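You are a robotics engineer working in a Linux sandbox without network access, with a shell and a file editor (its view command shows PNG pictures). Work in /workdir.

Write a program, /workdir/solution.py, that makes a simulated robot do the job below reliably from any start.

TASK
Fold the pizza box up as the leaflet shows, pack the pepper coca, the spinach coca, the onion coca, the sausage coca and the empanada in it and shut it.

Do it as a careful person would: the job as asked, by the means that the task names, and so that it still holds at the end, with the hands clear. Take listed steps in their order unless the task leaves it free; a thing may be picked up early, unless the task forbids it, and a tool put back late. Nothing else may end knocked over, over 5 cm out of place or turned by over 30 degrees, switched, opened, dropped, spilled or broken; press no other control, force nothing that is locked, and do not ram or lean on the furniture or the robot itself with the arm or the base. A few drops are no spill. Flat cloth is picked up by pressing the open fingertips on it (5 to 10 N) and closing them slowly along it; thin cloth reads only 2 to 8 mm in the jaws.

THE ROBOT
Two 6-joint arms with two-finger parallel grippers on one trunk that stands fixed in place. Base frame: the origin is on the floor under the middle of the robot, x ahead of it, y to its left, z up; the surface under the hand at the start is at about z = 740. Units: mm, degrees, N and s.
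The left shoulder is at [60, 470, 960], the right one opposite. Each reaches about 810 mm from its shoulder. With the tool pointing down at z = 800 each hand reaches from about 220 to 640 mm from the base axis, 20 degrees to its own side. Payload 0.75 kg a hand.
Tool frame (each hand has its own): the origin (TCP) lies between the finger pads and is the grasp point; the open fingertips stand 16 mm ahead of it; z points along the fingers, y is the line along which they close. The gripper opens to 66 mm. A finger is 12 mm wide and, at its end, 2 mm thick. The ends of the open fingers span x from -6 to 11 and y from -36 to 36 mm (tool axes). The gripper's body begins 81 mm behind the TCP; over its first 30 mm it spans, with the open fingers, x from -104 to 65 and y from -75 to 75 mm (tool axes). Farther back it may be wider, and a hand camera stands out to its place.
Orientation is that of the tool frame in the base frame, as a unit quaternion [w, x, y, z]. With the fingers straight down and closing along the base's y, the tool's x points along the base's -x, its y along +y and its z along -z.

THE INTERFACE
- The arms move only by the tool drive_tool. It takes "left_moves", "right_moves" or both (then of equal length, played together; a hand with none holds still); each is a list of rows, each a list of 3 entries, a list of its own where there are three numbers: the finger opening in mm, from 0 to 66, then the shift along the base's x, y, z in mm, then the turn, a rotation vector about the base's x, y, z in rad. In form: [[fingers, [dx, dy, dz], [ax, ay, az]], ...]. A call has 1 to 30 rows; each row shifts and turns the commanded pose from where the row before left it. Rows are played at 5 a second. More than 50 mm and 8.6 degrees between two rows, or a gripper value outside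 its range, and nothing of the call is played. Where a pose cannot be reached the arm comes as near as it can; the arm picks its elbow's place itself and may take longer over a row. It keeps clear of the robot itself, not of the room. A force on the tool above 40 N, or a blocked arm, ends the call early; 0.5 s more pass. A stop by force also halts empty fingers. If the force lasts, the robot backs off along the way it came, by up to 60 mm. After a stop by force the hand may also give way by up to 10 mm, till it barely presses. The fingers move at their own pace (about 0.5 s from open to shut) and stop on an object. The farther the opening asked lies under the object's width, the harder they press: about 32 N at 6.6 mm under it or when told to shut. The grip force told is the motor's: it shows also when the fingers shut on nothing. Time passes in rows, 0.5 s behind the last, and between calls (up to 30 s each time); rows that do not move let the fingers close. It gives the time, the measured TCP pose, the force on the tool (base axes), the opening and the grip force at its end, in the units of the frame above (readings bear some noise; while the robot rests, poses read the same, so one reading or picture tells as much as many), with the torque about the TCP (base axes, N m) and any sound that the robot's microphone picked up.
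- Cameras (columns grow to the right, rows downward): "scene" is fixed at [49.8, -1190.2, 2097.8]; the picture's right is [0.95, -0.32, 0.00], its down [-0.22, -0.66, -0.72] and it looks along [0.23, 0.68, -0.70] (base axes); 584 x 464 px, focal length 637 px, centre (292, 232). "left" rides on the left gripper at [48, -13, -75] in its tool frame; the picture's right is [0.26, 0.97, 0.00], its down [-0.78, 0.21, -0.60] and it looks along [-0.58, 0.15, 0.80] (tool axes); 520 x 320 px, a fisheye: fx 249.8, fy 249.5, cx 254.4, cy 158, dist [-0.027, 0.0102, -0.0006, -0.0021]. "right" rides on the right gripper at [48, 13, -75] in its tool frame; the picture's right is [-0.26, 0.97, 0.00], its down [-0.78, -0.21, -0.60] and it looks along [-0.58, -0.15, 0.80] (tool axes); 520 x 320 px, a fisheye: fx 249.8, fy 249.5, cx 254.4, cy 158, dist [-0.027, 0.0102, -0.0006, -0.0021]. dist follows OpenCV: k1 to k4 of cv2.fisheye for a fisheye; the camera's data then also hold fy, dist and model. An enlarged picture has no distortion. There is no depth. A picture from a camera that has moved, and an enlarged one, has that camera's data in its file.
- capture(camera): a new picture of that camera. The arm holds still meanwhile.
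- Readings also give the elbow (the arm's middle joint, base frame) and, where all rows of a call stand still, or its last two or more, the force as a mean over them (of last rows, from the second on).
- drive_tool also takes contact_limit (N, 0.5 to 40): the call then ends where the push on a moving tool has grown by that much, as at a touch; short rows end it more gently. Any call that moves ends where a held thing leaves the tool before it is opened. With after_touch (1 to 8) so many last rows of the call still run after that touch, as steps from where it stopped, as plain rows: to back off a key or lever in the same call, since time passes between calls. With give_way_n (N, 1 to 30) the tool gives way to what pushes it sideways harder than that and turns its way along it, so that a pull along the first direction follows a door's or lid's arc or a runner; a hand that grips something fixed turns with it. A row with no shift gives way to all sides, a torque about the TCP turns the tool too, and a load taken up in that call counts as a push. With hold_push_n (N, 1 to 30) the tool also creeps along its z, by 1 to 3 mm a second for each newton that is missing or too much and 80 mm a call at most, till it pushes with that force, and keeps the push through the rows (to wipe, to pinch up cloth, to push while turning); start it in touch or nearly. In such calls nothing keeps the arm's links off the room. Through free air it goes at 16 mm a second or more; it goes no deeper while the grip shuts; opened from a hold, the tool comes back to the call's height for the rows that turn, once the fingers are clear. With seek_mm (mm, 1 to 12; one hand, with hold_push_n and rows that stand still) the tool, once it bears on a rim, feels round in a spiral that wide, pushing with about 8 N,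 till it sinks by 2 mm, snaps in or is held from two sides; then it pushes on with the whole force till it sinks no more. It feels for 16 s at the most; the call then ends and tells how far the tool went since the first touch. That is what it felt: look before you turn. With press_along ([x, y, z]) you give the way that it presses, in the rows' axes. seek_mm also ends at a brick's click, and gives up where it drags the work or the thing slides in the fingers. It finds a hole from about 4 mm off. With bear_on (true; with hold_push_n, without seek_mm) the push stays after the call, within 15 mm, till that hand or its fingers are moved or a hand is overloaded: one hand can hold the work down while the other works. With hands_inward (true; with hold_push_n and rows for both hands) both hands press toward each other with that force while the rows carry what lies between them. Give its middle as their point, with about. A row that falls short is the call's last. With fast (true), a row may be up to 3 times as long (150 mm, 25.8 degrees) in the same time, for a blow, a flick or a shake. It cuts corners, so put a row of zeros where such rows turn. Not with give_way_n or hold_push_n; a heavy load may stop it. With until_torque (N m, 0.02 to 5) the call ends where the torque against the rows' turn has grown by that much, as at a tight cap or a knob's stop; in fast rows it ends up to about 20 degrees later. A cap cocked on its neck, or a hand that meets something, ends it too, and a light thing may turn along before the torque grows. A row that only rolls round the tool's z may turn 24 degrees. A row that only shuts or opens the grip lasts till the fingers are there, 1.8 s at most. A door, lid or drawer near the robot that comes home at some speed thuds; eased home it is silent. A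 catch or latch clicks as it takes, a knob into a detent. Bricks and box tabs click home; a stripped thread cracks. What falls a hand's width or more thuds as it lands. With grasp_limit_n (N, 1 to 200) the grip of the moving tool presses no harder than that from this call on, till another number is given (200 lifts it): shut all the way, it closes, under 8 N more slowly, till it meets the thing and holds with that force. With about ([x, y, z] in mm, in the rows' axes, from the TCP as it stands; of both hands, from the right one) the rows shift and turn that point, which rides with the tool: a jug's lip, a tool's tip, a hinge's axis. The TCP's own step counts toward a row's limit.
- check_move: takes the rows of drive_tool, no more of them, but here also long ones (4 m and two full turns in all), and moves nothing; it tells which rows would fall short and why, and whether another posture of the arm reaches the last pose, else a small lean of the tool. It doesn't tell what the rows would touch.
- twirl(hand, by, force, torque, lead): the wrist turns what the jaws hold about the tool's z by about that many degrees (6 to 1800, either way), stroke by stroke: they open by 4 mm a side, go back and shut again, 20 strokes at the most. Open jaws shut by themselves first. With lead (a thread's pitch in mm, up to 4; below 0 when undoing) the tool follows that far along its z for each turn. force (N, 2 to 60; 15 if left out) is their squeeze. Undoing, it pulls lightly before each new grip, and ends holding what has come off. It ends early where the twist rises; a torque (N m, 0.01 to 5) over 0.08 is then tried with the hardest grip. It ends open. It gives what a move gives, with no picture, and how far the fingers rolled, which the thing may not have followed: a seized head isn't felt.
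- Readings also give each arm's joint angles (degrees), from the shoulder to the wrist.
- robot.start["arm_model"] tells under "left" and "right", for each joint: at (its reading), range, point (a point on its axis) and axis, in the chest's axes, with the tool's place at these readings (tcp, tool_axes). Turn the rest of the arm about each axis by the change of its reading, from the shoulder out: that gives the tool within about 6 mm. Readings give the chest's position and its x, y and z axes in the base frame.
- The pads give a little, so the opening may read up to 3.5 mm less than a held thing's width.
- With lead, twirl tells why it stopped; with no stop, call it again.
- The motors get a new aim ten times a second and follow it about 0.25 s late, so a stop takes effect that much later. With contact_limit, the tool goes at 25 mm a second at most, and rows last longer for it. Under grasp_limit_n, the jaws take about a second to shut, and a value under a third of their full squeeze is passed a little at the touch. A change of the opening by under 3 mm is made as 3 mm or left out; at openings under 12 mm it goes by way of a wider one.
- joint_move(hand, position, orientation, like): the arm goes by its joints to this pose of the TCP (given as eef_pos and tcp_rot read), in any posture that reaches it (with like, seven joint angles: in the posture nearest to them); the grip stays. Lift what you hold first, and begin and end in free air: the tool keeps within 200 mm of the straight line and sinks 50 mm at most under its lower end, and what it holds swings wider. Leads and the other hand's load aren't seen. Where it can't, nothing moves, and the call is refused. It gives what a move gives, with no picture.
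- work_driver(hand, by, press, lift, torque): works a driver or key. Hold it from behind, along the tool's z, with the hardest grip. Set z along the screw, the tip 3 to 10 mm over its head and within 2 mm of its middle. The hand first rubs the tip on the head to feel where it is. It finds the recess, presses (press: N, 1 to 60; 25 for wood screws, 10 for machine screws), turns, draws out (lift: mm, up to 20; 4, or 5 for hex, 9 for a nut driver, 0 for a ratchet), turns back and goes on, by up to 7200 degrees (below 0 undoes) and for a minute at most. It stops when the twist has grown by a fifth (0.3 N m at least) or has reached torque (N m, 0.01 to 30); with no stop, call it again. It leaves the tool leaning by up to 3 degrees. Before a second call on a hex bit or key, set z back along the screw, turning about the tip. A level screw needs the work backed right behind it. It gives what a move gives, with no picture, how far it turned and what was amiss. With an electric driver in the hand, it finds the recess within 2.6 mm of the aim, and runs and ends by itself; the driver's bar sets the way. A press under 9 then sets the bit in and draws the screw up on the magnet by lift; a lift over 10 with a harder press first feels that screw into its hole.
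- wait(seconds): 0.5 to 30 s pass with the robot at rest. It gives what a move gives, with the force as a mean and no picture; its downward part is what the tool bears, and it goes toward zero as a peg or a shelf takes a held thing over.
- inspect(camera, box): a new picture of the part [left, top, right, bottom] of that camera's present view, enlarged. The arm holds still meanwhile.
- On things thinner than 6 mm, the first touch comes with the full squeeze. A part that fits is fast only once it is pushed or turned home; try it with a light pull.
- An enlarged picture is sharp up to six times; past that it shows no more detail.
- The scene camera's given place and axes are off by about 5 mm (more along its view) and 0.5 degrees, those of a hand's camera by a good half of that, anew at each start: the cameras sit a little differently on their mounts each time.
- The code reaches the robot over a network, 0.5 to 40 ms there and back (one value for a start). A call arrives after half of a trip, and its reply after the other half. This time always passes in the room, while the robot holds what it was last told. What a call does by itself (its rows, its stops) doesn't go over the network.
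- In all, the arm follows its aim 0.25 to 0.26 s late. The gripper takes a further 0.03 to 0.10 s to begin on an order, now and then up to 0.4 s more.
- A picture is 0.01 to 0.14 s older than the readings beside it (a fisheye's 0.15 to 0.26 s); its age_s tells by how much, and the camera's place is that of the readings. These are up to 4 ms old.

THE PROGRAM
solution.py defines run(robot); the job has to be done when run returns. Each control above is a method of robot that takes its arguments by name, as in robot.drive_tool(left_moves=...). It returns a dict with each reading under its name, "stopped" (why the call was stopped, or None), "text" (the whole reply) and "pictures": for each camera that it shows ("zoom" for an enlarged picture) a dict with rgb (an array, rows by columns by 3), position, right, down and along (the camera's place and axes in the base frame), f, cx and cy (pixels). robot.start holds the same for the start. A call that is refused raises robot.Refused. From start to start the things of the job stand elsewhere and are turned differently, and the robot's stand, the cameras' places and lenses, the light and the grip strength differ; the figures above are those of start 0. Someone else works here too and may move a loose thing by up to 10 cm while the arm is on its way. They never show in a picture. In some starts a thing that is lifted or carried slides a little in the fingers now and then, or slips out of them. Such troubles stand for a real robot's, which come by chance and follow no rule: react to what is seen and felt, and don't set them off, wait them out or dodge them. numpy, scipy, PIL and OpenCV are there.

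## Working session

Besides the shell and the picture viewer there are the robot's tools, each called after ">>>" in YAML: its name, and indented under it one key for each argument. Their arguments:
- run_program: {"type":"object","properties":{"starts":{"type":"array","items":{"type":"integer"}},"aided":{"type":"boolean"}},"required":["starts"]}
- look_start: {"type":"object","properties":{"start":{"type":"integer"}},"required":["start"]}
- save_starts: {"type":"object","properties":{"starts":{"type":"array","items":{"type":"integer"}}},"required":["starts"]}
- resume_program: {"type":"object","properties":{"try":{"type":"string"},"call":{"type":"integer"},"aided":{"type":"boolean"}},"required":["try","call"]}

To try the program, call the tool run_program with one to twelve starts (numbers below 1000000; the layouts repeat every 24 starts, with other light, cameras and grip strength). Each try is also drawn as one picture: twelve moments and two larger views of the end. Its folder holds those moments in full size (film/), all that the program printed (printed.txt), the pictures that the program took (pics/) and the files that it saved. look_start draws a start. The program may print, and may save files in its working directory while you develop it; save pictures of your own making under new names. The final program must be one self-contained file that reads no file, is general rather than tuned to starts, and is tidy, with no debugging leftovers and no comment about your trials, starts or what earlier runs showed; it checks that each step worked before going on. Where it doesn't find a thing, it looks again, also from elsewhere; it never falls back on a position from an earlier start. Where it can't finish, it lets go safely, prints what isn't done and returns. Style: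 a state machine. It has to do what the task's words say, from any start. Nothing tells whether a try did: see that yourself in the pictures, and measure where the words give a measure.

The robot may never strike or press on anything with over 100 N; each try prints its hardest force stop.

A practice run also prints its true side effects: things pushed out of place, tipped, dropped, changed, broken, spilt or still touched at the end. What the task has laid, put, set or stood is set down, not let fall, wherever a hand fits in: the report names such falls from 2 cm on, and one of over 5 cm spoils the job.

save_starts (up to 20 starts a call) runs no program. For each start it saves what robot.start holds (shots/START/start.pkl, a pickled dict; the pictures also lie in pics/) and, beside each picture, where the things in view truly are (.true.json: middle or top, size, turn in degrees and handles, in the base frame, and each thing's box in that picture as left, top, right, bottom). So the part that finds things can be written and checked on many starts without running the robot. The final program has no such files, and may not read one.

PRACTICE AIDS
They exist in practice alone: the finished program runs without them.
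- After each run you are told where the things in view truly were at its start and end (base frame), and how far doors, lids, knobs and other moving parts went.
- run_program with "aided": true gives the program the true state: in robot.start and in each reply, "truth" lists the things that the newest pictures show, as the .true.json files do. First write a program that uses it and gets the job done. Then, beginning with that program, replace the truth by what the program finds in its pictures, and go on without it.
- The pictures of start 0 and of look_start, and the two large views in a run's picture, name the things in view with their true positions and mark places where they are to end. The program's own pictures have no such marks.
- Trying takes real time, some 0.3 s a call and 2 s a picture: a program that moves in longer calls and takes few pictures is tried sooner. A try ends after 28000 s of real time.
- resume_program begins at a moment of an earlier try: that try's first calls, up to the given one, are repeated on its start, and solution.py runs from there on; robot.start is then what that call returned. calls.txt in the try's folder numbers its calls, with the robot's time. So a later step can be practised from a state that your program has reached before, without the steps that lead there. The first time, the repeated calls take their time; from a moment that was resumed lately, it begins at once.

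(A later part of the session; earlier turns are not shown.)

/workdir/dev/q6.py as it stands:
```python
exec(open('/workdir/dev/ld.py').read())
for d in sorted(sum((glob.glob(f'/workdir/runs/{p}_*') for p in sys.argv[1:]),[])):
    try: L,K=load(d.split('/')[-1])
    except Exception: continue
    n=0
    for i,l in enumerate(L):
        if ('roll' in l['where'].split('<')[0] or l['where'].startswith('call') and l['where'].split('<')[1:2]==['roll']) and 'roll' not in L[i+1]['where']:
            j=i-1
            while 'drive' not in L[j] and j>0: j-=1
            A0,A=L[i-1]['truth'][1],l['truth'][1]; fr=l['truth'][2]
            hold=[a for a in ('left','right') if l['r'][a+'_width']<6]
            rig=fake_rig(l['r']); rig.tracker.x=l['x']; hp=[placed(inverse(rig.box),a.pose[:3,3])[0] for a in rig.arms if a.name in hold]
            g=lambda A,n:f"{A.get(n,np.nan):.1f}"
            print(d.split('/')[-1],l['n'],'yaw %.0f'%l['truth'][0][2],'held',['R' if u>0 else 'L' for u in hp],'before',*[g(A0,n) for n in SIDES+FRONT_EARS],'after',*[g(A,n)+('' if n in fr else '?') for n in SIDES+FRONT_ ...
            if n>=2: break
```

```bash
cd /workdir && cat src/z_job.py
```

```text
# ---------------------------------------------------------------- the job

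class Job:
    """The state machine. Each state looks at what is done, does one step and names the next state."""
    AT_EASE = 0.35
    STAGES = {"survey": "finding the blank", "fold_sides": "the sides", "fold_ears": "the ears", "fold_front": "the front",
              "lock_front": "the tabs", "fold_wings": "the wings", "fold_flap": "the flap", "raise_lid": "raising the lid",
              "pack": "packing", "shut": "shutting the lid"}

    def __init__(self, robot):
        self.rig = Rig(robot)
        self.tracker = self.rig.tracker
        self.tries, self.force_stops, self.bends = Counter(), Counter(), {}
        self.stage, self.doing, self.trouble, self.last_seen = "survey", None, None, []

    def run(self, state="survey"):
        while state:
            self.stage = state if state in self.STAGES else self.stage
            try:
                state = self.step(state)
            except Stopped as stop:
                self.force_stops[self.doing] += "force" in str(stop)
                state = "recover"
            except Stuck as stuck:
                self.trouble, state = stuck, "give_up"

    def step(self, state):
        return getattr(self, state)()

    def attempt(self, what, most):
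        """Count a try at something, and tell how many came before it."""
        self.doing = what
        self.tries[what] += 1
        if self.tries[what] > most:
            raise Stuck(f"{what} did not work in {most} tries")
        return self.tries[what] - 1

    def once_before(self, what, preparation):
        """Tells whether a preparation is still allowed before the next try at something, and counts it."""
        key = preparation, what, self.tries[what]
        self.tries[key] += 1
        return self.tries[key] == 1

    # ---- troubles

    def let_go(self):
        rig = self.rig
        for arm in rig.arms:
            arm.fixed_lag, arm.holding = None, False
        low = [arm for arm in rig.arms if arm.aim[2, 3] < rig.safe_height() - 10]
        if low:
            rig.move({arm: [Step(None, max(arm.width + 14 * (arm.reading("grip_force") > 1), 24), NO_FORCE), STILL] for arm in low})
            rig.move({arm: [Step(backed(arm.aim, 60))] for arm in low}, 15, free=True)

    def recover(self):
        """After a move that ended early: let go, draw back and look again."""
        self.attempt("getting clear", 30)
        self.let_go()
        if self.stage != "survey":
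            self.tracker.loosen(15, 5, CREASES, 1)
            self.rig.inspect([name for name, doubt in self.tracker.doubts.items() if doubt > 2.5], 2.5)
        return self.stage

    def give_up(self):
        with suppress(Stopped):
            self.let_go()
            self.rig.park(*self.rig.arms)
        print(f"Not done: {', '.join(list(self.STAGES.values())[list(self.STAGES).index(self.stage):])} ({self.trouble}).")

    # ---- finding things

    def survey(self):
        """Find the blank, learn the arms' offsets on it, and chart the table."""
        rig, aside = self.rig, 40 * self.attempt("finding the blank", 3)
        self.tracker.forget()
        pictures = [rig.picture(arm) for arm in rig.arms]
        for y, tipped in ((170 + aside, -12), (170 + aside, 15), (450, 18), (420, -8)):
            views = {arm: pose((330 + 3 * tipped, y * arm.side, 1060), attitude(lean(X, tipped), Y)) for arm in rig.arms}
            rig.move({arm: arm.route(view, OPEN) for arm, view in views.items()}, 45, 8, free=True)
            pictures += [rig.picture(arm) for arm in rig.arms]
        scene = Picture(rig.robot.capture(camera="scene")["pictures"]["scene"])
        self.tracker.assume_place(find_blank([(view, self.tracker.camera(view)) for view in [scene] + pictures[:6]])[1], 15, 3)
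        if sum(self.tracker.fit_box(picture) for picture in pictures[2:6] + pictures[:2]) < 3:
            return "survey"
        rig.room.chart([(picture, self.tracker.camera(picture)) for picture in pictures], rig.box)
        if not all(self.calibrate(arm) for arm in rig.arms):
            return "survey"
        rig.room.chart([(picture, self.tracker.camera(picture)) for picture in pictures], rig.box)
        return "fold_sides"

    def calibrate(self, arm):
        """Look at the blank in several postures. Tells whether it was found where it was expected."""
        rig, found = self.rig, 0
        spots = placed(rig.box, grid((-40, 0, 40), range(-100, 260, 20), (0,)))
        spot = spots[(abs(length((spots - arm.linkage.shoulder)[:, :2]) - 470) + abs(spots[:, 0] - 380) / 3).argmin()]
        for shift, tipped, roll in (((-20, 50, 140), 0, 0), ((30, 20, 130), 10, -50), ((0, 0, 110), 10, 50)):
            point = spot + np.multiply(shift, [1, arm.side, 1])
            rig.fly(arm, pose(point, arm.natural(point, tipped) @ turn(Z, roll * arm.side)))
            found += rig.look(arm)
        rig.park(arm)
        return found >= 2

    # ---- finding a place to work

    def ahead(self, group):
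        """The moves of a group, which one place of the box should suit, and those of the next group."""
        rig, sides = self.rig, dict.fromkeys(SIDES, 93)
        tray = dict.fromkeys(SIDES + FRONT_EARS + BACK_EARS + FRONT_CHAIN, 90)
        creased = {**tray, **dict.fromkeys(WINGS, 95), FLAP: 60}
        groups = {"sides": [skill for name in SIDES for skill in (Pry(rig, name, {}), Press(rig, name, angles={}))],
                  "ears": [Twist(rig, name, angles={**sides, name: -40}) for name in FRONT_EARS + BACK_EARS],
                  "front": [Front(rig, sides), PressTop(rig)],
                  "wings": [skill for name in WINGS + (FLAP,) for skill in (Pry(rig, name, tray), Press(rig, name, angles=tray))],
                  "lid": [RaiseLid(rig, creased)],
                  "pack": self.packing(),
                  "shut": [Shut(rig, {**creased, "back wall": 25})]}
        return [skills for skills in list(groups.values())[list(groups).index(group):] if skills][:2]

    def perform(self, skill, group, what, most, creases=(), within=1.5):
        """Make a move and look at these creases, or first bring the box to where it can be made. Tells which."""
        rig = self.rig
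        if not self.tracker.knows(creases, 3) and self.once_before(what, "looking"):
            rig.inspect(creases, 2.5)
            return False
        variety = self.tries[what] // 2
        possible = skill.choose(rig.box, variety)
        now = skill.comfort(rig.box[None])[0] if possible else 0
        if now < self.AT_EASE and (self.once_before(what, "moving the box") or not possible):
            if self.move_box_for(skill, group, now):
                return False
            if not skill.choose(rig.box, variety):
                raise Stuck(f"there is no place for {what}")
        self.attempt(what, most)
        skill.run()
        rig.inspect(creases, within, skill.lookout)
        return True

    def move_box_for(self, skill, group, now):
        """Bring the box to a better place for a move and for those that follow. Tells whether there is one."""
        rig, here = self.rig, self.tracker.place
        places = grid(range(330, 450, 10), range(-260, 261, 20), 180 * np.round(here[2] / 180) + np.arange(-30, 31, 7.5))
        gap = np.min([rig.room.card_gap(planar(here + (places - here) * share), rig.angles) + 20 * (1 - share)
                      for share in (0.33, 0.67, 1)], 0)
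        places, gap = places[gap > 10], gap[gap > 10]
        comfort = np.minimum(skill.comfort(planar(places)), 1)
        keep = np.flatnonzero(comfort > max(min(comfort.max(initial=0) - 0.3, 0.6), now + 0.15))
        keep = keep[::len(keep) // 250 + 1]
        places, merit = places[keep], (3 * comfort + np.minimum(gap, 30) / 30)[keep]
        for weight, skills in zip((1, 0.3), self.ahead(group)):
            merit += weight * sum(np.clip(other.comfort(planar(places)), 0, 1) for other in skills)
        merit -= length((places - here) * [1, 1, 3]) / 300
        places = places[np.argsort(-merit)]
        while len(places):
            if skill.choose(planar(places[0])) and self.move_box(places[0]):
                return True
            places = places[length((places - places[0]) * [1, 1, 3]) > 30]
        return False

    def move_box(self, place):
        """Bring the box to a place, or some of the way there. Tells whether the hands could."""
        rig = self.rig
        way = np.r_[placed(inverse(rig.box), np.r_[place[:2], TABLE])[:2], place[2] - self.tracker.place[2]]
        for share in (1, 0.6, 0.3):
            for mover in (Grip(rig, (40, 0, 60), way * share), Drag(rig, way * share)):
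                if mover.choose(rig.box):
                    self.attempt("moving the box", 25)
                    mover.run()
                    rig.inspect()
                    return True
        return False

    # ---- folding

    def bend_for(self, name, rest, first):
        """How far to bend a crease so that it comes to rest at an angle, learning from the last try."""
        last, now = self.bends.get(name), self.rig.angles[name]
        return first if last is None else last + (rest - now) / 0.63 * (abs(rest - now) < 15)

    def fold_flaps(self, names, group, least, rest, first_bend, seconds):
        """One step in folding the sides, the wings or the flap. Tells whether they all stand far enough."""
        rig, angles = self.rig, self.rig.angles
        todo = [name for name in names if angles[name] < least]
        if not todo:
            return True
        name = min(todo, key=lambda name: angles[name] > 7)
        if angles[name] < 7:
            what = f"lifting the {name}"
            self.perform(Pry(rig, name, pressing=max(30 - 2.5 * self.force_stops[what], 22)), group, what, 10, [name], 2)
        else:
            press = Press(rig, name, self.bend_for(name, rest, first_bend), seconds)
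            if self.perform(press, group, f"folding the {name}", 7, [name], 1):
                self.bends[name] = press.goal
        return False

    def fold_sides(self):
        return "fold_ears" if self.fold_flaps(SIDES, "sides", 92, 96, 156, 60) else "fold_sides"

    def fold_ears(self):
        angles = self.rig.angles
        todo = [name for name in FRONT_EARS + BACK_EARS if angles[name] < (78 if name in FRONT_EARS else 89)]
        if not todo:
            return "fold_front"
        name, what = todo[0], f"folding the {todo[0]}"
        self.perform(Twist(self.rig, name, min(168 + 4 * self.tries[what], 180)), "ears", what, 6, [name])
        return "fold_ears"

    def front_is_rolled(self):
        wall, top, inner = (self.rig.angles[name] for name in FRONT_CHAIN)
        return wall > 84 and top + inner > 165

    def fold_front(self):
        if self.front_is_rolled():
            return "lock_front"
        for name in SIDES:
            what = f"standing the {name} upright"
            if self.rig.angles[name] < 90.5 and self.tries[what] <= self.tries["rolling the front"]:
                self.perform(Grip(self.rig, (40, 0, 60), sides=[name]), "front", what, 9, [name])
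                return "fold_front"
        self.perform(Front(self.rig), "front", "rolling the front", 6, FRONT_CHAIN, 2.5)
        return "fold_front"

    def lock_front(self):
        """Press on the front until both tabs have clicked, or until it is plain that it holds."""
        what = "pressing the tabs home"
        if not self.front_is_rolled():
            return "fold_front"
        if self.rig.clicks >= len(TABS) or self.tries[what] >= 3:
            return "fold_wings"
        self.perform(PressTop(self.rig), "front", what, 3, FRONT_CHAIN, 2.5)
        return "lock_front"

    def fold_wings(self):
        return "fold_flap" if self.fold_flaps(WINGS, "wings", 92, 99, 168, 30) else "fold_wings"

    def fold_flap(self):
        return "raise_lid" if self.fold_flaps([FLAP], "wings", 53, 60, 108, 0) else "fold_flap"

    def raise_lid(self):
        if self.rig.angles["back wall"] > 15:
            return "pack"
        self.perform(RaiseLid(self.rig), "lid", "raising the lid", 4, ["back wall", "lid"])
        return "raise_lid"

    # ---- packing

    def find_foods(self):
        """Look over the boards, then where a food went missing, then over the whole table, until all have been seen."""
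        rig = self.rig
        turn = self.attempt("finding the food", 12)
        spots = self.last_seen[::-1] + [np.r_[place[:2], TABLE + BOARD] for place, _ in rig.room.boards]
        spots += [placed(rig.box, THICKNESS * Z)] + list(grid((400, 600), (-600, -400, -200, 0, 200, 400, 600), (TABLE + 5,)))
        for spot in spots:
            views = list(rig.vantages(spot))
            for arm, view in (views[turn % 2:] + views)[:2]:
                if len(rig.foods) + len(rig.packed) < len(FOODS):
                    rig.fly(arm, view)
                    rig.look_for_foods(arm, spot)
        return "pack"

    def packing(self):
        """A move for each food that is still to be packed: the first to the middle, the others each to their own side."""
        rig = self.rig
        foods = [rig.foods[name] for name in FOODS if name in rig.foods]
        free = free_places(rig.packed.values())
        first = int(not rig.packed)
        pairs = [*zip(foods[:first], free), *zip(sorted(foods[first:], key=lambda food: food.place[1]),
                                                 sorted(free[first:], key=lambda place: placed(rig.box, place * [1, 1, 0])[1]))]
        return [Pack(rig, *pair) for pair in sorted(pairs, key=lambda pair: FOODS.index(pair[0].name))]

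    def pack(self):
        rig = self.rig
        if len(rig.packed) == len(FOODS):
            return "check_tray"
        if len(rig.packed) + len(rig.foods) < len(FOODS):
            return "find_foods"
        moves = self.packing()
        hardest = min(moves, key=lambda move: move.comfort(rig.box[None])[0])
        now = max(hardest.comfort(rig.box[None])[0], 0)
        if now < self.AT_EASE and self.once_before("packing", "moving the box"):
            self.move_box_for(hardest, "pack", now)
            return "pack"
        move, what = moves[0], f"packing the {moves[0].food.name}"
        if rig.in_tray(move.food) is not None and (self.tries[what] > 3 or not move.choose(rig.box)):
            rig.accept(move.food)
            return "pack"
        move.wary = self.tries[what] < 2
        try:
            if self.perform(move, "pack", what, 8):
                rig.look_for_foods(move.arm, placed(rig.box, np.r_[move.place[:2], THICKNESS]), 100)
        finally:
            self.last_seen = [move.food.pose[:3, 3]] + [np.r_[arm.pose[:2, 3], TABLE + 5] for arm in [move.arm] if arm]
        return "pack"

    def check_tray(self):
        rig, middle = self.rig, placed(self.rig.box, THICKNESS * Z)
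        if self.attempt("checking the tray", 20) < 3:
            for arm, view in islice(rig.vantages(middle), 1):
                rig.fly(arm, view)
                rig.look_for_foods(arm, middle)
        return "pack" if rig.foods else "shut"

    # ---- shutting

    def shut(self):
        angles = self.rig.angles
        if angles["back wall"] > 80 and angles["back wall"] + angles["lid"] > 172:
            return "finish"
        self.perform(Shut(self.rig), "shut", "shutting the lid", 6, ["back wall", "lid"])
        return "shut"

    def finish(self):
        self.rig.park(*self.rig.arms)


def run(robot):
    Job(robot).run()
```

```bash
cd /workdir && cat dev/q7.py; python3 dev/q7.py 085_start9; python3 dev/q6.py 085 2>&1 | head -70; cat dev/tr.py; cat dev/shim.py
```

```text
"foods in the box frame at the last time seen; grips"
exec(open('/workdir/dev/ld.py').read())
for r in sys.argv[1:]:
    L,K=load(r); last={}
    for l in L:
        b=l['truth'][0]
        for n,t in l['foods'].items(): last[n]=(l['n'],placed(inverse(planar(b[:3])),t['centre']),wrapped(2*(t['yaw']-b[2]))/2,t)
    print(r,'; '.join(f"{n[:3]} {k} {p.round().astype(int)} {y:.0f}" for n,(k,p,y,t) in last.items()))
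    G=[(l['n'],l['where'].split('<')[:2],a,l['r'][a+'_width'],l['r'][a+'_grip_force']) for l in L if 'time' in l['r'] for a in ('left','right') if l['foods'] and 30<l['r'][a+'_width']<60 and l['r'][a+'_grip_force']>1 and l['n']>L[-1]['n']-160]
    print(' '.join(f"{g[0]}:{g[3]:.0f}/{g[4]:.1f}" for g in G))
print(t)
085_start9 pep 784 [  8 -30  13] -88; spi 784 [ 58 -29  23] 2; oni 784 [-44 -30   8] 2; sau 784 [33 35 13] -90; emp 784 [-32  41  13] -90
644:40/2.7 645:40/3.4 646:40/3.1 647:40/3.0 649:40/2.6 650:40/2.7 651:40/2.6 663:40/3.1 664:40/3.1 665:40/3.5 666:40/3.1 667:40/2.8 669:40/2.8 671:40/3.0 672:40/2.9 673:40/3.3 686:41/2.3 687:41/2.5 688:41/2.6 689:41/1.7 690:41/2.2 692:41/2.3 693:41/2.0 694:41/1.8 708:40/2.8 709:40/3.5 710:40/3.7 711:40/2.2 712:40/3.0 714:40/3.3 715:40/2.5 716:40/3.1 728:41/1.8 729:41/2.8 730:41/2.4 731:41/2.7 732:41/2.0 734:41/2.3 735:41/2.2 736:41/1.9
{'name': 'empanada', 'centre': [368.0, 26.0, 753.0], 'size': [56.0, 46.0, 20.0], 'yaw': -90.0, 'tilt': 0, 'foot_top_z': [743.0, 763.0]}
085_start10 256 yaw 173 held ['R'] before 90.7 91.1 91.5 91.5 after 90.7 91.1 90.9 91.2 90.1 97.3 60.2
085_start13 316 yaw 158 held ['L'] before 91.6 91.7 90.0 90.0 after 91.6 91.7 90.0 90.0 89.0 69.3 92.9
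085_start13 350 yaw 158 held ['L'] before 91.6 92.0 89.3 89.7 after 91.6 91.8 89.6 89.6 88.9 50.1 111.6
085_start15 324 yaw 158 held ['L'] before 87.7 91.7 91.1 90.0 after 87.8 91.7 89.5 90.0 88.7 70.2 94.6
085_start15 367 yaw 157 held ['L'] before 91.9 92.0 88.7 89.6 after 91.6 91.8 89.6 89.6 88.9 57.2 106.6
085_start17 348 yaw 149 held ['L'] before 91.6 91.7 90.1 90.0 after 91.6 91.7 90.1 90.0 88.6 72.9 91.6
085_start17 379 yaw 148 held ['L'] before 91.6 92.0 89.3 89.6 after 91.6 91.8 89.6 89.6 88.6 56.5 105.0
085_start2 305 yaw 157 held ['L'] before 91.0 91.7 90.4 90.0 after 91.0 91.7 89.6 89.8 88.5 70.5 93.7
085_start2 339 yaw 156 held ['L'] before 90.9 92.0 89.1 89.8 after 90.9 91.8 89.6 89.6 88.8 55.2 107.6
085_start23 299 yaw 157 held ['L'] before 91.7 91.7 93.7 90.1 after 91.7 91.7 91.2 90.1 89.1 68.8 94.8
085_start23 330 yaw 156 held ['L'] before 91.6 92.0 89.5 89.7 after 91.6 91.8 90.3 90.2 88.5 38.1? 104.6
085_start6 303 yaw 179 held ['R'] before 90.3 91.2 91.3 91.5 after 90.4 91.2 90.7 91.2 90.2 97.3 60.1
085_start7 320 yaw 157 held ['L'] before 91.5 91.7 92.8 90.1 after 91.5 91.7 90.6 90.1 88.7 73.0 91.7
085_start7 352 yaw 156 held ['L'] before 91.4 92.0 89.2 89.5 after 91.4 91.8 90.4 90.6 88.7 57.5 105.0
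085_start9 342 yaw 172 held ['R'] before 91.4 91.5 92.3 92.4 after 91.3 91.5 91.8 91.9 90.3 97.7 59.5
"trace of calls: python3 dev/tr.py run from to [crease shorts]"
exec(open('/workdir/dev/ld.py').read())
L,K=load(sys.argv[1]); a,b=int(sys.argv[2]),int(sys.argv[3]); names=sys.argv[4].split(',') if len(sys.argv)>4 else []
rig=fake_rig(pickle.load(open('/workdir/shots/0/start.pkl','rb'))); last={}
for l in L:
    if not a<=l['n']<=b or 'time' not in l['r'] or l['where'][:3] in ('fly','par','tou'): continue
    box,A,fresh=l['truth']; r=l['r']; out=[l['n'],l['where'].split('<')[0][:16],f"t{r['time']:.0f}"]
    if box is not None: out.append('box %.0f %.0f %.0f'%tuple(box[:3])+(f' /{box[3]:.0f}' if box[3]>1 else ''))
    out+= [f"{short(n)}={v:.0f}" for n,v in A.items() if short(n) in names and n in fresh]
    rig.reply=r; rig.tracker.x=l['x']
    for arm in rig.arms:
        if arm.name in l.get('drive',{}) and l['drive'][arm.name][4].any() or arm.name in l.get('drive',{}) and arm.pose[2,3]<830:
            arm.drive=Drive(*l['drive'][arm.name]); Rb=rig.box[:3,:3]; p=placed(inverse(rig.box)@arm.pose,[2.5,0,16])
            out.append(f"|{arm.name[0]} {p.round().astype(int)} miss{(Rb.T@arm.miss()).round().astype(int)} ff{(Rb.T@arm.drive.force).round().astype(int)} F{(Rb.T@arm.felt).round().astype(int)} w{arm.width:.0f} G{r[arm.name+'_grip_force']:.0f}")
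    print(' '.join(' '.join(map(str,out)).split()).replace('[ ','['))


# ======== development shim
import pickle as _pk, sys as _sys, time as _time, traceback as _tb, copy as _copy
np.set_printoptions(precision=1, suppress=True, linewidth=200)
_LOG = []; _MARKS = {}; _LOOKS = []; _TXT = []; _G = {'n': 0, 'T': {}, 'fresh': set()}
RESUME = None; UNTIL = None; PATCH = None; _T0 = _time.time()
def _short(n): return ''.join(w[0] for w in n.split()).upper().replace('LW', 'W') if n != 'lid' else 'L'
def _where():
    f = _sys._getframe(2); out = []
    while f:
        n = f.f_code.co_name
        if n[0] not in '_<' and n not in ('move', 'glide', 'run', 'step', 'call'): out.append(f'{n}:{f.f_lineno}' if not out else n)
        if n == 'run': break
        f = f.f_back
    return '<'.join(out[:3])
def say(*a): _TXT.append(f"{_G['n']} " + ' '.join(map(str, a)))
def _truth():
    T = _G['T']; b = T.get('pizza box')
    return (np.r_[b['centre'][:2], b['yaw'], b['tilt']] if b else None), {n: t['now'] for n, t in T.items() if 'now' in t}, set(_G['fresh'])
class _Robot:
    def __init__(s, r): s.r = r; s.start = r.start; s.Refused = r.Refused; s._note(r.start)
    def _note(s, r):
        tr = r.get('truth') or []
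        for t in tr: _G['T'][t['name'].replace('pizza box ', '')] = t
        _G['fresh'] = {t['name'].replace('pizza box ', '') for t in tr}
    def __getattr__(s, name):
        def _call(**kw):
            w = _where(); _G['n'] += 1; t0 = _time.time(); r = getattr(s.r, name)(**kw); dt = _time.time() - t0; s._note(r); rig = _G['job'].rig
            if r.get('stopped'): say('STOP', w, re.sub('stopped in|the force on the tool passed its limit| hand', '', r['stopped'])[:34])
            if r.get('heard'): say('HEARD', w, r['heard'])
            for k in r:
                if ' hand out' in k: say('SHORT', w, k[:5], str(r[k])[-60:])
            _LOG.append(dict(n=_G['n'], dt=dt, what=name, where=w, r={k: v for k, v in r.items() if k not in ('pictures', 'truth', 'text')}, truth=_truth(), x=rig.tracker.x.copy(),
                             foods={n: t for n, t in _G['T'].items() if n in _G['fresh'] and ('coca' in n or n == 'empanada')}))
            return r
        return _call
_move = Rig.move
def _move2(s, ways, *a, **k):
    try: return _move(s, ways, *a, **k)
    finally: _LOG[-1]['drive'] = {a.name: tuple(a.drive) for a in ways}
Rig.move = _move2
_fit = Tracker.fit_box
def _fit2(s, p):
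    x0, P0, g0 = s.x.copy(), s.P.copy(), s.guesses; t = _time.process_time(); ok = _fit(s, p)
    if p.arm: _LOOKS.append(dict(n=p.n, arm=p.arm.name, joints=p.joints, mount=p.mount, clear=np.packbits(p.clear), x0=x0, P0=P0, g0=g0, x=s.x.copy(), sd=np.sqrt(np.diag(s.P)), ok=ok, truth=_truth(), t=_time.process_time() - t, where=_where()))
    if not ok: say('NOFIT', p.n, _where())
    return ok
Tracker.fit_box = _fit2
_pinit = Picture.__init__
def _pinit2(s, *a, **k): _pinit(s, *a, **k); s.n = _G['n']
Picture.__init__ = _pinit2
def _state(job):
    rig = job.rig
    return dict(room=dict(rig.room.__dict__)) | _copy.deepcopy(dict(x=rig.tracker.x, P=rig.tracker.P, guesses=rig.tracker.guesses, arms=[(tuple(a.drive), a.bias) for a in rig.arms], T=_G['T'], food=({n: tuple(f) for n, f in rig.foods.items()}, rig.packed, rig.set_down, rig.clicks),
        job={k: v for k, v in job.__dict__.items() if k not in ('rig', 'tracker', 'trouble') and not callable(v)}, reply={k: v for k, v in rig.reply.items() if k not in ('pictures',)}))
_step = Job.step
def _step2(s, state):
    _MARKS[_G['n']] = (state, _state(s))
    if UNTIL and UNTIL(s, state): return None
    try: nxt = _step(s, state)
    except Stopped as e: 'stopped in' in str(e) or say('EXC', str(e)[:60]); raise
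    except Stuck as e: say('STUCK', str(e)); raise
    b, A, fresh = _truth(); E = s.rig.angles; D = s.tracker.doubts; old = _G.get('E', {}); _G['E'] = E
    txt = ' '.join(f"{_short(n)}={E[n]:.0f}" + (f"~{D[n]:.0f}" if D[n] > 2 else '') + (f"({A[n]:.0f})" if n in A and abs(A[n] - E[n]) > 1.5 else '') for n in E
                   if abs(E[n] - old.get(n, 0)) > 1.5 or n in fresh and abs(A[n] - E[n]) > 3)
    err = '' if b is None or abs(wrapped(s.tracker.place - b[:3])).max() < 3 else f' err{wrapped(s.tracker.place - b[:3]).round().astype(int)}'
    say(f"{state}>{nxt}", *s.tracker.place.round().astype(int), txt + err)
    return nxt
Job.step = _step2
def run(robot):
    t0 = _time.time(); r = _Robot(robot); job = _G['job'] = Job(r); state = 'survey'
    try:
        if robot.start.get('time', 0) > 0.5:
            _MARKS.update({k: v for k, v in _pk.load(open(f'/workdir/runs/{RESUME[0]}/marks.pkl', 'rb')).items() if k <= RESUME[1]}); state, m = _MARKS[RESUME[1]]; m = _copy.deepcopy(m); _G['n'] = RESUME[1]
            rig = job.rig; rig.tracker.x, rig.tracker.P, rig.tracker.guesses, rig.reply = m['x'], m['P'], m.get('guesses', ()), m['reply']; rig.room.__dict__.update(m['room']); job.__dict__.update(m['job']); _G['T'] = {**m['T'], **_G['T']}; _G['E'] = rig.angles
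            F, rig.packed, rig.set_down, rig.clicks = m['food']; rig.foods = {n: Food(*f) for n, f in F.items()}
            for a, (d, b) in zip(rig.arms, m['arms']): a.drive, a.bias = Drive(*d), b
            if len(RESUME) > 2: state = RESUME[2]
        if PATCH: PATCH(job)
        job.run(state)
    except Exception: say('CRASH', ' '.join(f'{f.name}:{f.lineno}' for f in _tb.extract_tb(_sys.exc_info()[2])[-3:]), repr(_sys.exc_info()[1])[:200])
    say(f'end {_time.strftime("%H:%M")} real {_time.time() - t0:.0f}s cpu {_time.process_time():.0f}s sim {job.rig.reply["time"]:.0f}s')
    _pk.dump((_LOG, _LOOKS), open('log.pkl', 'wb')); _pk.dump(_MARKS, open('marks.pkl', 'wb')); open('say.txt', 'w').write('\n'.join(_TXT) + '\n'); print(' ' * 1700)
def _layout():
    import json
    c = np.array(_G['T']['pizza box']['centre'][:2])
    return min(range(24), key=lambda s: min(length(c - t['centre'][:2]) for t in json.load(open(f'/workdir/shots/{s}/pics/000_scene.true.json'))['things'] if t['name'] == 'pizza box'))
```

```bash
cd /workdir && cat src/d_vision.py
```

```text
# ---------------------------------------------------------------- seeing the box

def sample(image, pixels):
    return ndimage.map_coordinates(image, [pixels[..., 1], pixels[..., 0]], order=1, mode="nearest")


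def parabola_peak(profiles, index):
    """The fraction by which each profile's peak lies beside its highest sample."""
    a, b, c = (profiles[np.arange(len(index)), index + k] for k in (-1, 0, 1))
    return np.clip(0.5 * (a - c) / np.minimum(a - 2 * b + c, -1e-6), -1, 1)


class Picture:
    """A picture with its lens, and a mask of where it shows the room and not the robot."""

    def __init__(self, data, arm=None):
        self.rgb, self.arm = np.asarray(data["rgb"]), arm
        self.lens = {key: data.get(key) for key in ("f", "fy", "cx", "cy", "dist")}
        self.fisheye = data.get("model") == "fisheye"
        left, _, right = np.linalg.svd(np.c_[data["right"], data["down"], data["along"]])
        self.pose = pose(data["position"], left @ right)
        if arm:
            self.joints, self.mount = arm.read_joints(), inverse(arm.read_pose()) @ self.pose
        self.pixel = 1 / data["f"]
        self.clear = np.zeros(self.rgb.shape[:2], np.uint8)
        self.clear[3:-3, 3:-3] = 1
        if self.fisheye:
            rows, columns = np.indices(self.clear.shape)
            self.clear[np.hypot(columns - data["cx"], rows - data["cy"]) > 245] = 0
        smooth = cv2.GaussianBlur(self.rgb.astype(np.float32), (0, 0), 0.6)
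        self.white = np.maximum(smooth[..., 2] - 0.45 * smooth[..., 0], 0)
        self.scale = cv2.dilate(self.white, np.ones((7, 7), np.uint8)) + 0.3 * np.percentile(self.white, 95) + 3

    def project(self, points):
        """The pixels of points given in the camera's frame."""
        lens = self.lens
        if self.fisheye:
            radius = length(points[..., :2]) + 1e-9
            angle = np.minimum(np.arctan2(radius, points[..., 2]), 1.4)
            gain = angle * np.polyval([*lens["dist"][::-1], 1], angle ** 2) / radius
        else:
            gain = 1 / np.maximum(points[..., 2], 1e-3)
        focal = [lens["f"], lens["fy"] or lens["f"]]
        return points[..., :2] * gain[..., None] * focal + [lens["cx"] - 0.5, lens["cy"] - 0.5]

    def cells(self, pixels):
        """The nearest row and column, held within the picture."""
        columns, rows = np.moveaxis(np.clip(np.rint(pixels), 0, np.array(self.clear.shape[::-1]) - 1).astype(int), -1, 0)
        return rows, columns

    def shows(self, pixels):
        return self.clear[self.cells(pixels)] > 0

    def hide(self, camera, parts):
        for part in parts:
            points = placed(inverse(camera), part)
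            points = points[points[:, 2] > 0.2 * length(points)]
            if len(points) > 2:
                hull = cv2.convexHull(np.rint(self.project(points)).astype(np.int32))
                cv2.fillConvexPoly(self.clear, hull, 0)
                cv2.polylines(self.clear, [hull], True, 0, 5)

    def edge_maps(self, slack):
        """For twelve directions, how surely the white ends that way within some pixels."""
        gx, gy = (cv2.Sobel(self.white, cv2.CV_32F, *order) / (4 * self.scale) for order in ((1, 0), (0, 1)))
        strength = np.clip((np.hypot(gx, gy) - 0.08) / 0.17, 0, 1) * self.clear
        way = bearing(-gy, -gx)
        disc = cv2.getStructuringElement(cv2.MORPH_ELLIPSE, (2 * slack - 1,) * 2)
        return np.array([cv2.GaussianBlur(cv2.dilate(strength * (abs(wrapped(way - 30 * k)) < 27), disc), (0, 0), slack / 2)
                         for k in range(12)])

    def find_edges(self, rays, across, reach):
        """How many pixels beside each ray the white ends, and whether it does so clearly."""
        steps = np.arange(-reach - 1.5, reach + 1.6, 0.5)
        pixels = self.project(rays[:, None] + across[:, None] * (steps * self.pixel)[:, None])
        white = sample(self.white, pixels)
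        drop = (white[:, :-4] - white[:, 4:]) / sample(self.scale, pixels[:, 2:-2])
        steps, inner = steps[2:-2], drop[:, 1:-1]
        peaks = (inner >= drop[:, :-2]) & (inner > drop[:, 2:]) & (inner > 0.13) & self.shows(pixels[:, 3:-3])
        best = (peaks * np.minimum(inner, 0.35) / (1 + (steps[1:-1] / reach) ** 2 * 2)).argmax(1)
        return steps[best + 1] + 0.5 * parabola_peak(drop, best + 1), peaks.any(1)


def finger_lines(width):
    """Points on the fingertips' outlines, the way along each line, and a point inside that finger."""
    a, b = np.array([7.7, width / 2, FINGERTIP]), np.array([-2.6, width / 2, FINGERTIP])
    lines = ((a + Y, np.array([0.2, 0.46, -1]) * 18, 8), (a, b - a, 6), (b, np.array([-0.32, 0.09, -1]) * 25, 8))
    one = np.array([(start + way * share, unit(way), (2.5, width / 2 + 2, 6))
                    for start, way, count in lines for share in np.linspace(0.2, 0.85, count)])
    return np.moveaxis(np.r_[one, one * [1, -1, 1]], 1, 0)


class Tracker:
    """A Kalman filter over each arm's joint offsets, camera mount and joint gains, the box's place and its creases."""
    PER_ARM = 18
    PLACE, ANGLES = slice(36, 39), slice(39, 39 + len(CREASES))
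    SIZE = ANGLES.stop
    PICTURE_DOUBT = np.r_[[0.4] * 3, [0.1] * 3, [0.4] * len(CREASES)]

    def __init__(self):
        self.forget()

    def forget(self):
        self.x, self.guesses = np.zeros(self.SIZE), ()
        arm = [1.2, 1, 1, 2.5, 2, 1.5] + [3] * 3 + [0.3] * 3 + [0.006, 0.012, 0.012, 0.004, 0.006, 0.002]
        self.P = np.diag(np.array(arm * 2 + [300, 300, 90] + [0.2] * len(CREASES)) ** 2)

    def first(self, arm):
        return 0 if arm.name == "left" else self.PER_ARM

    def true_joints(self, arm, read, x=None):
        own = (self.x if x is None else x)[self.first(arm):]
        return read + own[:6] + own[12:18] * (read - arm.usual_joints)

    def motor_joints(self, arm, true):
        own = self.x[self.first(arm):]
        return arm.usual_joints + (true - own[:6] - arm.usual_joints) / (1 + own[12:18])

    @property
    def place(self):
        return self.x[self.PLACE].copy()

    @property
    def angles(self):
        return dict(zip(CREASES, self.x[self.ANGLES]))

    @property
    def doubts(self):
        return dict(zip(CREASES, np.sqrt(np.diag(self.P))[self.ANGLES]))

    @property
    def place_doubt(self):
        return np.sqrt(np.diag(self.P))[self.PLACE]

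    def knows(self, creases, within):
        return not self.guesses and self.place_doubt[2] < 1.2 and all(self.doubts[name] < within for name in creases)

    def assume(self, index, value, doubt):
        self.P[index, :] = self.P[:, index] = 0
        self.x[index], self.P[index, index] = value, doubt ** 2

    def assume_place(self, place, mm, degrees):
        for index, value, doubt in zip(np.r_[self.PLACE], place, (mm, mm, degrees)):
            self.assume(index, value, doubt)

    def assume_angle(self, crease, angle, doubt):
        self.assume(self.ANGLES.start + CREASES.index(crease), angle, doubt)

    def loosen(self, mm, degrees, creases=(), by=0.0):
        """The box may have moved by about so much, and some of its creases too."""
        doubt = np.r_[np.zeros(self.PLACE.start), mm, mm, degrees, [by * (name in creases) for name in CREASES]]
        self.P += np.diag(doubt ** 2)

    def camera(self, picture, x=None):
        """Where a picture was truly taken from."""
        if picture.arm is None:
            return picture.pose
        arm, mount = picture.arm, (self.x if x is None else x)[self.first(picture.arm):][6:12]
        return arm.linkage.pose(self.true_joints(arm, picture.joints, x)) @ nudged(picture.mount, mount)

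    def fit_fingers(self, picture):
        """Find where the camera sits on the hand from the outlines of the fingertips."""
        arm = picture.arm
        span = slice(self.first(arm) + 6, self.first(arm) + 12)
        mount = nudged(picture.mount, self.x[span])
        spread = self.P[span, span] + np.diag([0.25] * 3 + [0.06] * 3) ** 2
        points, along, inside = finger_lines(arm.width)
        image = cv2.GaussianBlur(picture.rgb.astype(np.float32).max(2), (0, 0), 0.7)

        def outline(change):
            at, ahead, within = picture.project(placed(inverse(nudged(mount, change)), [points, points + along, inside]))
            normal = unit((ahead - at)[:, ::-1] * [1, -1])
            return at, normal * np.sign(((at - within) * normal).sum(1))[:, None]

        change = np.zeros(6)
        if spread[0, 0] > 2:
            slides, logarithm, tries = grid(range(-26, 27), range(-26, 27))[:, None], np.log(image + 10), []
            for depth in np.arange(-7.5, 8, 2.5):
                at, normal = outline(np.r_[mount[:3, 2] * depth, 0, 0, 0])
                rise = sample(logarithm, at + slides + normal * 1.5) - sample(logarithm, at + slides - normal * 1.5)
                score = np.clip(rise, -0.5, 0.6).sum(1)
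                tries.append((score.max(), *(-slides[score.argmax(), 0] * (105 - depth) * picture.pixel), depth))
            change[:3] = mount[:3, :3] @ max(tries)[1:]
        for reach in (4, 3, 2, 2):
            at, normal = outline(change)
            steps = np.arange(-reach - 1, reach + 1.1, 0.5)
            profile = sample(image, at[:, None] + normal[:, None] * steps[:, None])
            rise = profile[:, 2:] - profile[:, :-2]
            best = rise[:, 1:-1].argmax(1) + 1
            error, clear = steps[best + 1] + 0.5 * parabola_peak(rise, best), rise[np.arange(len(at)), best] > 10
            J = np.stack([((outline(change + 0.1 * e)[0] - at) * normal).sum(1) / 0.1 for e in np.eye(6)], 1)
            weight = clear / (1 + (3 * error / reach) ** 2) ** 2 / 0.6 ** 2
            information = J.T @ (J * weight[:, None]) + inverse(spread)
            change += np.linalg.solve(information, J.T @ (weight * error) - inverse(spread) @ change)
        if (clear & (abs(error) < 1)).sum() > 24:
            gain = self.P[:, span] @ inverse(spread)
            self.x = self.x + gain @ change
            self.P = self.P - gain @ (spread - inverse(information)) @ gain.T

    def assume_angles(self, guess):
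        for crease, (angle, doubt) in guess.items():
            self.assume_angle(crease, angle, doubt)

    def expect_either(self, *guesses):
        """Some creases are in one of several states, each given as angles with their doubts."""
        self.guesses = guesses
        self.assume_angles(guesses[0])

    def possible_angles(self):
        """The states that the box may be in, as far as is known."""
        angles, doubts = self.angles, self.doubts
        for guess, sign in product(self.guesses or [{}], (-1.5, 0, 1.5)):
            states = {**{name: (angles[name], doubts[name]) for name in CREASES}, **guess}
            yield {name: angle + sign * doubt for name, (angle, doubt) in states.items()}

    def fit_box(self, picture):
        """Match the box's model to a picture. Tells whether the picture agrees with it."""
        fits = []
        for guess in self.guesses or [{}]:
            self.assume_angles(guess)
            fits.append(BoxFit(self, picture, guess))
            fits[-1].run()
        fit = max(fits, key=lambda fit: fit.score)
        self.assume_angles(fit.guess)
        if fit.matched < min(max(0.5 * fit.expected, 40), max(0.8 * fit.expected, 20)):
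            return fit.expected < 25
        close = [other for other in fits if other.score > fit.score - 12]
        if all(abs(other.x - fit.x)[self.ANGLES].max() < 10 for other in close):
            self.x, self.P, self.guesses = fit.x[:self.SIZE], inverse(fit.information)[:self.SIZE, :self.SIZE], ()
        return True


class BoxFit:
    """One picture's match: a coarse search for the place and for doubtful creases, then a fine fit of all."""

    def __init__(self, tracker, picture, guess):
        self.tracker, self.picture, self.guess = tracker, picture, guess
        self.prior = np.r_[tracker.x, np.zeros(len(tracker.PICTURE_DOUBT))]
        self.x = self.prior.copy()
        self.spread = np.diag(np.r_[np.zeros(tracker.SIZE), tracker.PICTURE_DOUBT ** 2])
        self.spread[:tracker.SIZE, :tracker.SIZE] = tracker.P
        self.information = inverse(self.spread)
        self.open = np.array([doubt > 2.5 for doubt in tracker.doubts.values()])
        self.matched = self.expected = 0

    def run(self):
        wrist = self.tracker.first(self.picture.arm) + 3
        self.search_place()
        self.refine((4, 3) if self.spread[wrist, wrist] < 0.3 else (12, 12, 9, 6, 4, 3))
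        self.search_angles()
        self.refine((4, 3, 2, 2))

    @property
    def score(self):
        return self.matched - (self.expected - self.matched)

    def camera(self, x):
        """The camera's pose in the box's frame."""
        T = inverse(planar(x[Tracker.PLACE])) @ self.tracker.camera(self.picture, x)
        return nudged(T, x[Tracker.SIZE:][:6])

    def angles(self):
        return dict(zip(CREASES, self.x[Tracker.ANGLES] + self.x[Tracker.SIZE + 6:]))

    def sensitivity(self):
        """How the camera's pose and the creases change with the state."""
        G, here, first = np.zeros((6 + len(CREASES), len(self.x))), self.camera(self.x), self.tracker.first(self.picture.arm)
        for k in np.r_[first:first + Tracker.PER_ARM, Tracker.PLACE]:
            G[:6, k] = difference(self.camera(self.x + 1e-3 * np.eye(len(self.x))[k]), here) / 1e-3
        G[6:, Tracker.ANGLES], G[:, Tracker.SIZE:] = np.eye(len(CREASES)), np.eye(len(G))
        return G

    def settled(self):
        """The samples that hang on no crease whose angle is still open."""
        return ~SOLID.turns_with[:, self.open].any(1)[SOLID.panels]

    def support(self, maps, camera, points, across):
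        """How well the picture bears out each edge point, seen from a camera or from each of many."""
        view = inverse(camera)
        at = self.picture.project(placed(view, points))
        way = self.picture.project(placed(view, points + across)) - at
        heading = np.rint(bearing(way[..., 1], way[..., 0]) / 30).astype(int) % 12
        return (maps[(heading, *self.picture.cells(at))] - 0.3) * self.picture.shows(at)

    def search_place(self):
        camera = self.camera(self.x)
        G = self.sensitivity()[:6]
        doubt = np.sqrt(np.diag(G @ self.spread @ G.T))
        mm, degrees = self.tracker.place_doubt[:2].max() + doubt[3:5].max() * camera[2, 3] / 57, doubt[5]
        points, across, _ = SOLID.edges(self.angles(), camera[:3, 3], self.picture.pixel, self.settled())
        if len(points) < 20:
            return
        pick = np.linspace(0, len(points) - 1, min(len(points), 160)).astype(int)
        best = np.zeros(3)
        reach = np.clip(3 * np.array([mm, mm, degrees]), [4, 4, 1.5], [110, 110, 24])
        for _ in range(2):
            slack = int(np.clip(reach[0] / 9 / (camera[2, 3] * self.picture.pixel), 2, 8))
            moves = best + grid(*(np.linspace(-r, r, n) for r, n in zip(reach, (17, 17, 11))))
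            score = self.support(self.picture.edge_maps(slack), inverse(planar(moves, 0)) @ camera, points[pick], across[pick])
            best = moves[(score.sum(1) - 0.5 * ((moves / [mm + 1, mm + 1, degrees + 0.5]) ** 2).sum(1)).argmax()]
            reach = reach / 4
            if slack == 2:
                break
        self.x[Tracker.PLACE] += np.r_[(planar(self.x[Tracker.PLACE])[:2, :2] @ best[:2]), best[2]]

    def search_angles(self):
        maps, camera = self.picture.edge_maps(2), self.camera(self.x)
        for k in np.flatnonzero(self.open):
            name, index = CREASES[k], Tracker.ANGLES.start + k
            self.open[k] = False
            among = SOLID.turns_with[SOLID.panels, k] & self.settled()
            doubt = np.sqrt(self.spread[index, index])
            reach = max(3 * doubt, 24)
            tries = np.arange(-reach, reach + 1, 0.7 if name in ("back wall", "lid") else 1.5)
            tries = tries[abs(self.prior[index] + tries - 60) < 130]
            scores = np.array([self.support(maps, camera, *SOLID.edges(
                {**self.angles(), name: self.prior[index] + off}, camera[:3, 3], self.picture.pixel, among)[:2]).sum()
                for off in tries])
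            ranks = scores - np.minimum(0.5 * (tries / doubt) ** 2, 5)
            best = ranks.argmax()
            rivals = ranks[abs(tries - tries[best]) > 12]
            if among.any() and scores[best] > 2 and ranks[best] > rivals.max(initial=-9) + 1:
                self.x[index] = self.prior[index] + tries[best]
            else:
                self.open[k] = True

    def refine(self, reaches):
        for reach in reaches:
            camera, angles, picture = self.camera(self.x), self.angles(), self.picture
            points, across, index = SOLID.edges(angles, camera[:3, 3], picture.pixel, self.settled())
            keep = picture.shows(picture.project(placed(inverse(camera), points)))
            points, across, index = points[keep], across[keep], index[keep]
            sight = points - camera[:3, 3]
            span = length(sight) * picture.pixel
            error, found = picture.find_edges(unit(sight) @ camera[:3, :3], across @ camera[:3, :3], reach)
            hinges, axes = SOLID.crease_axes(angles)
            lever = (np.cross(axes, points[:, None] - hinges) * across[:, None]).sum(2) * SOLID.turns_with[SOLID.panels[index]]
            J = np.c_[-across, -np.radians(np.cross(sight, across)), np.radians(lever)] / span[:, None] @ self.sensitivity()
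            doubt = 0.5 ** 2 + (SOLID.doubt[index] / span) ** 2
            change, slack = np.zeros(len(self.x)), inverse(self.spread)
            for scale in (reach / 2, reach / 3):
                weight = found / (1 + (error - J @ change) ** 2 / (scale ** 2 + doubt)) ** 2 / doubt / max(4, scale ** 2)
                self.information = J.T @ (J * weight[:, None]) + slack
                change = np.linalg.solve(self.information, J.T @ (weight * error) - slack @ (self.x - self.prior))
            self.x += change
            self.matched, self.expected = (found & ((error - J @ change) ** 2 < 1 + doubt)).sum(), len(points)
```

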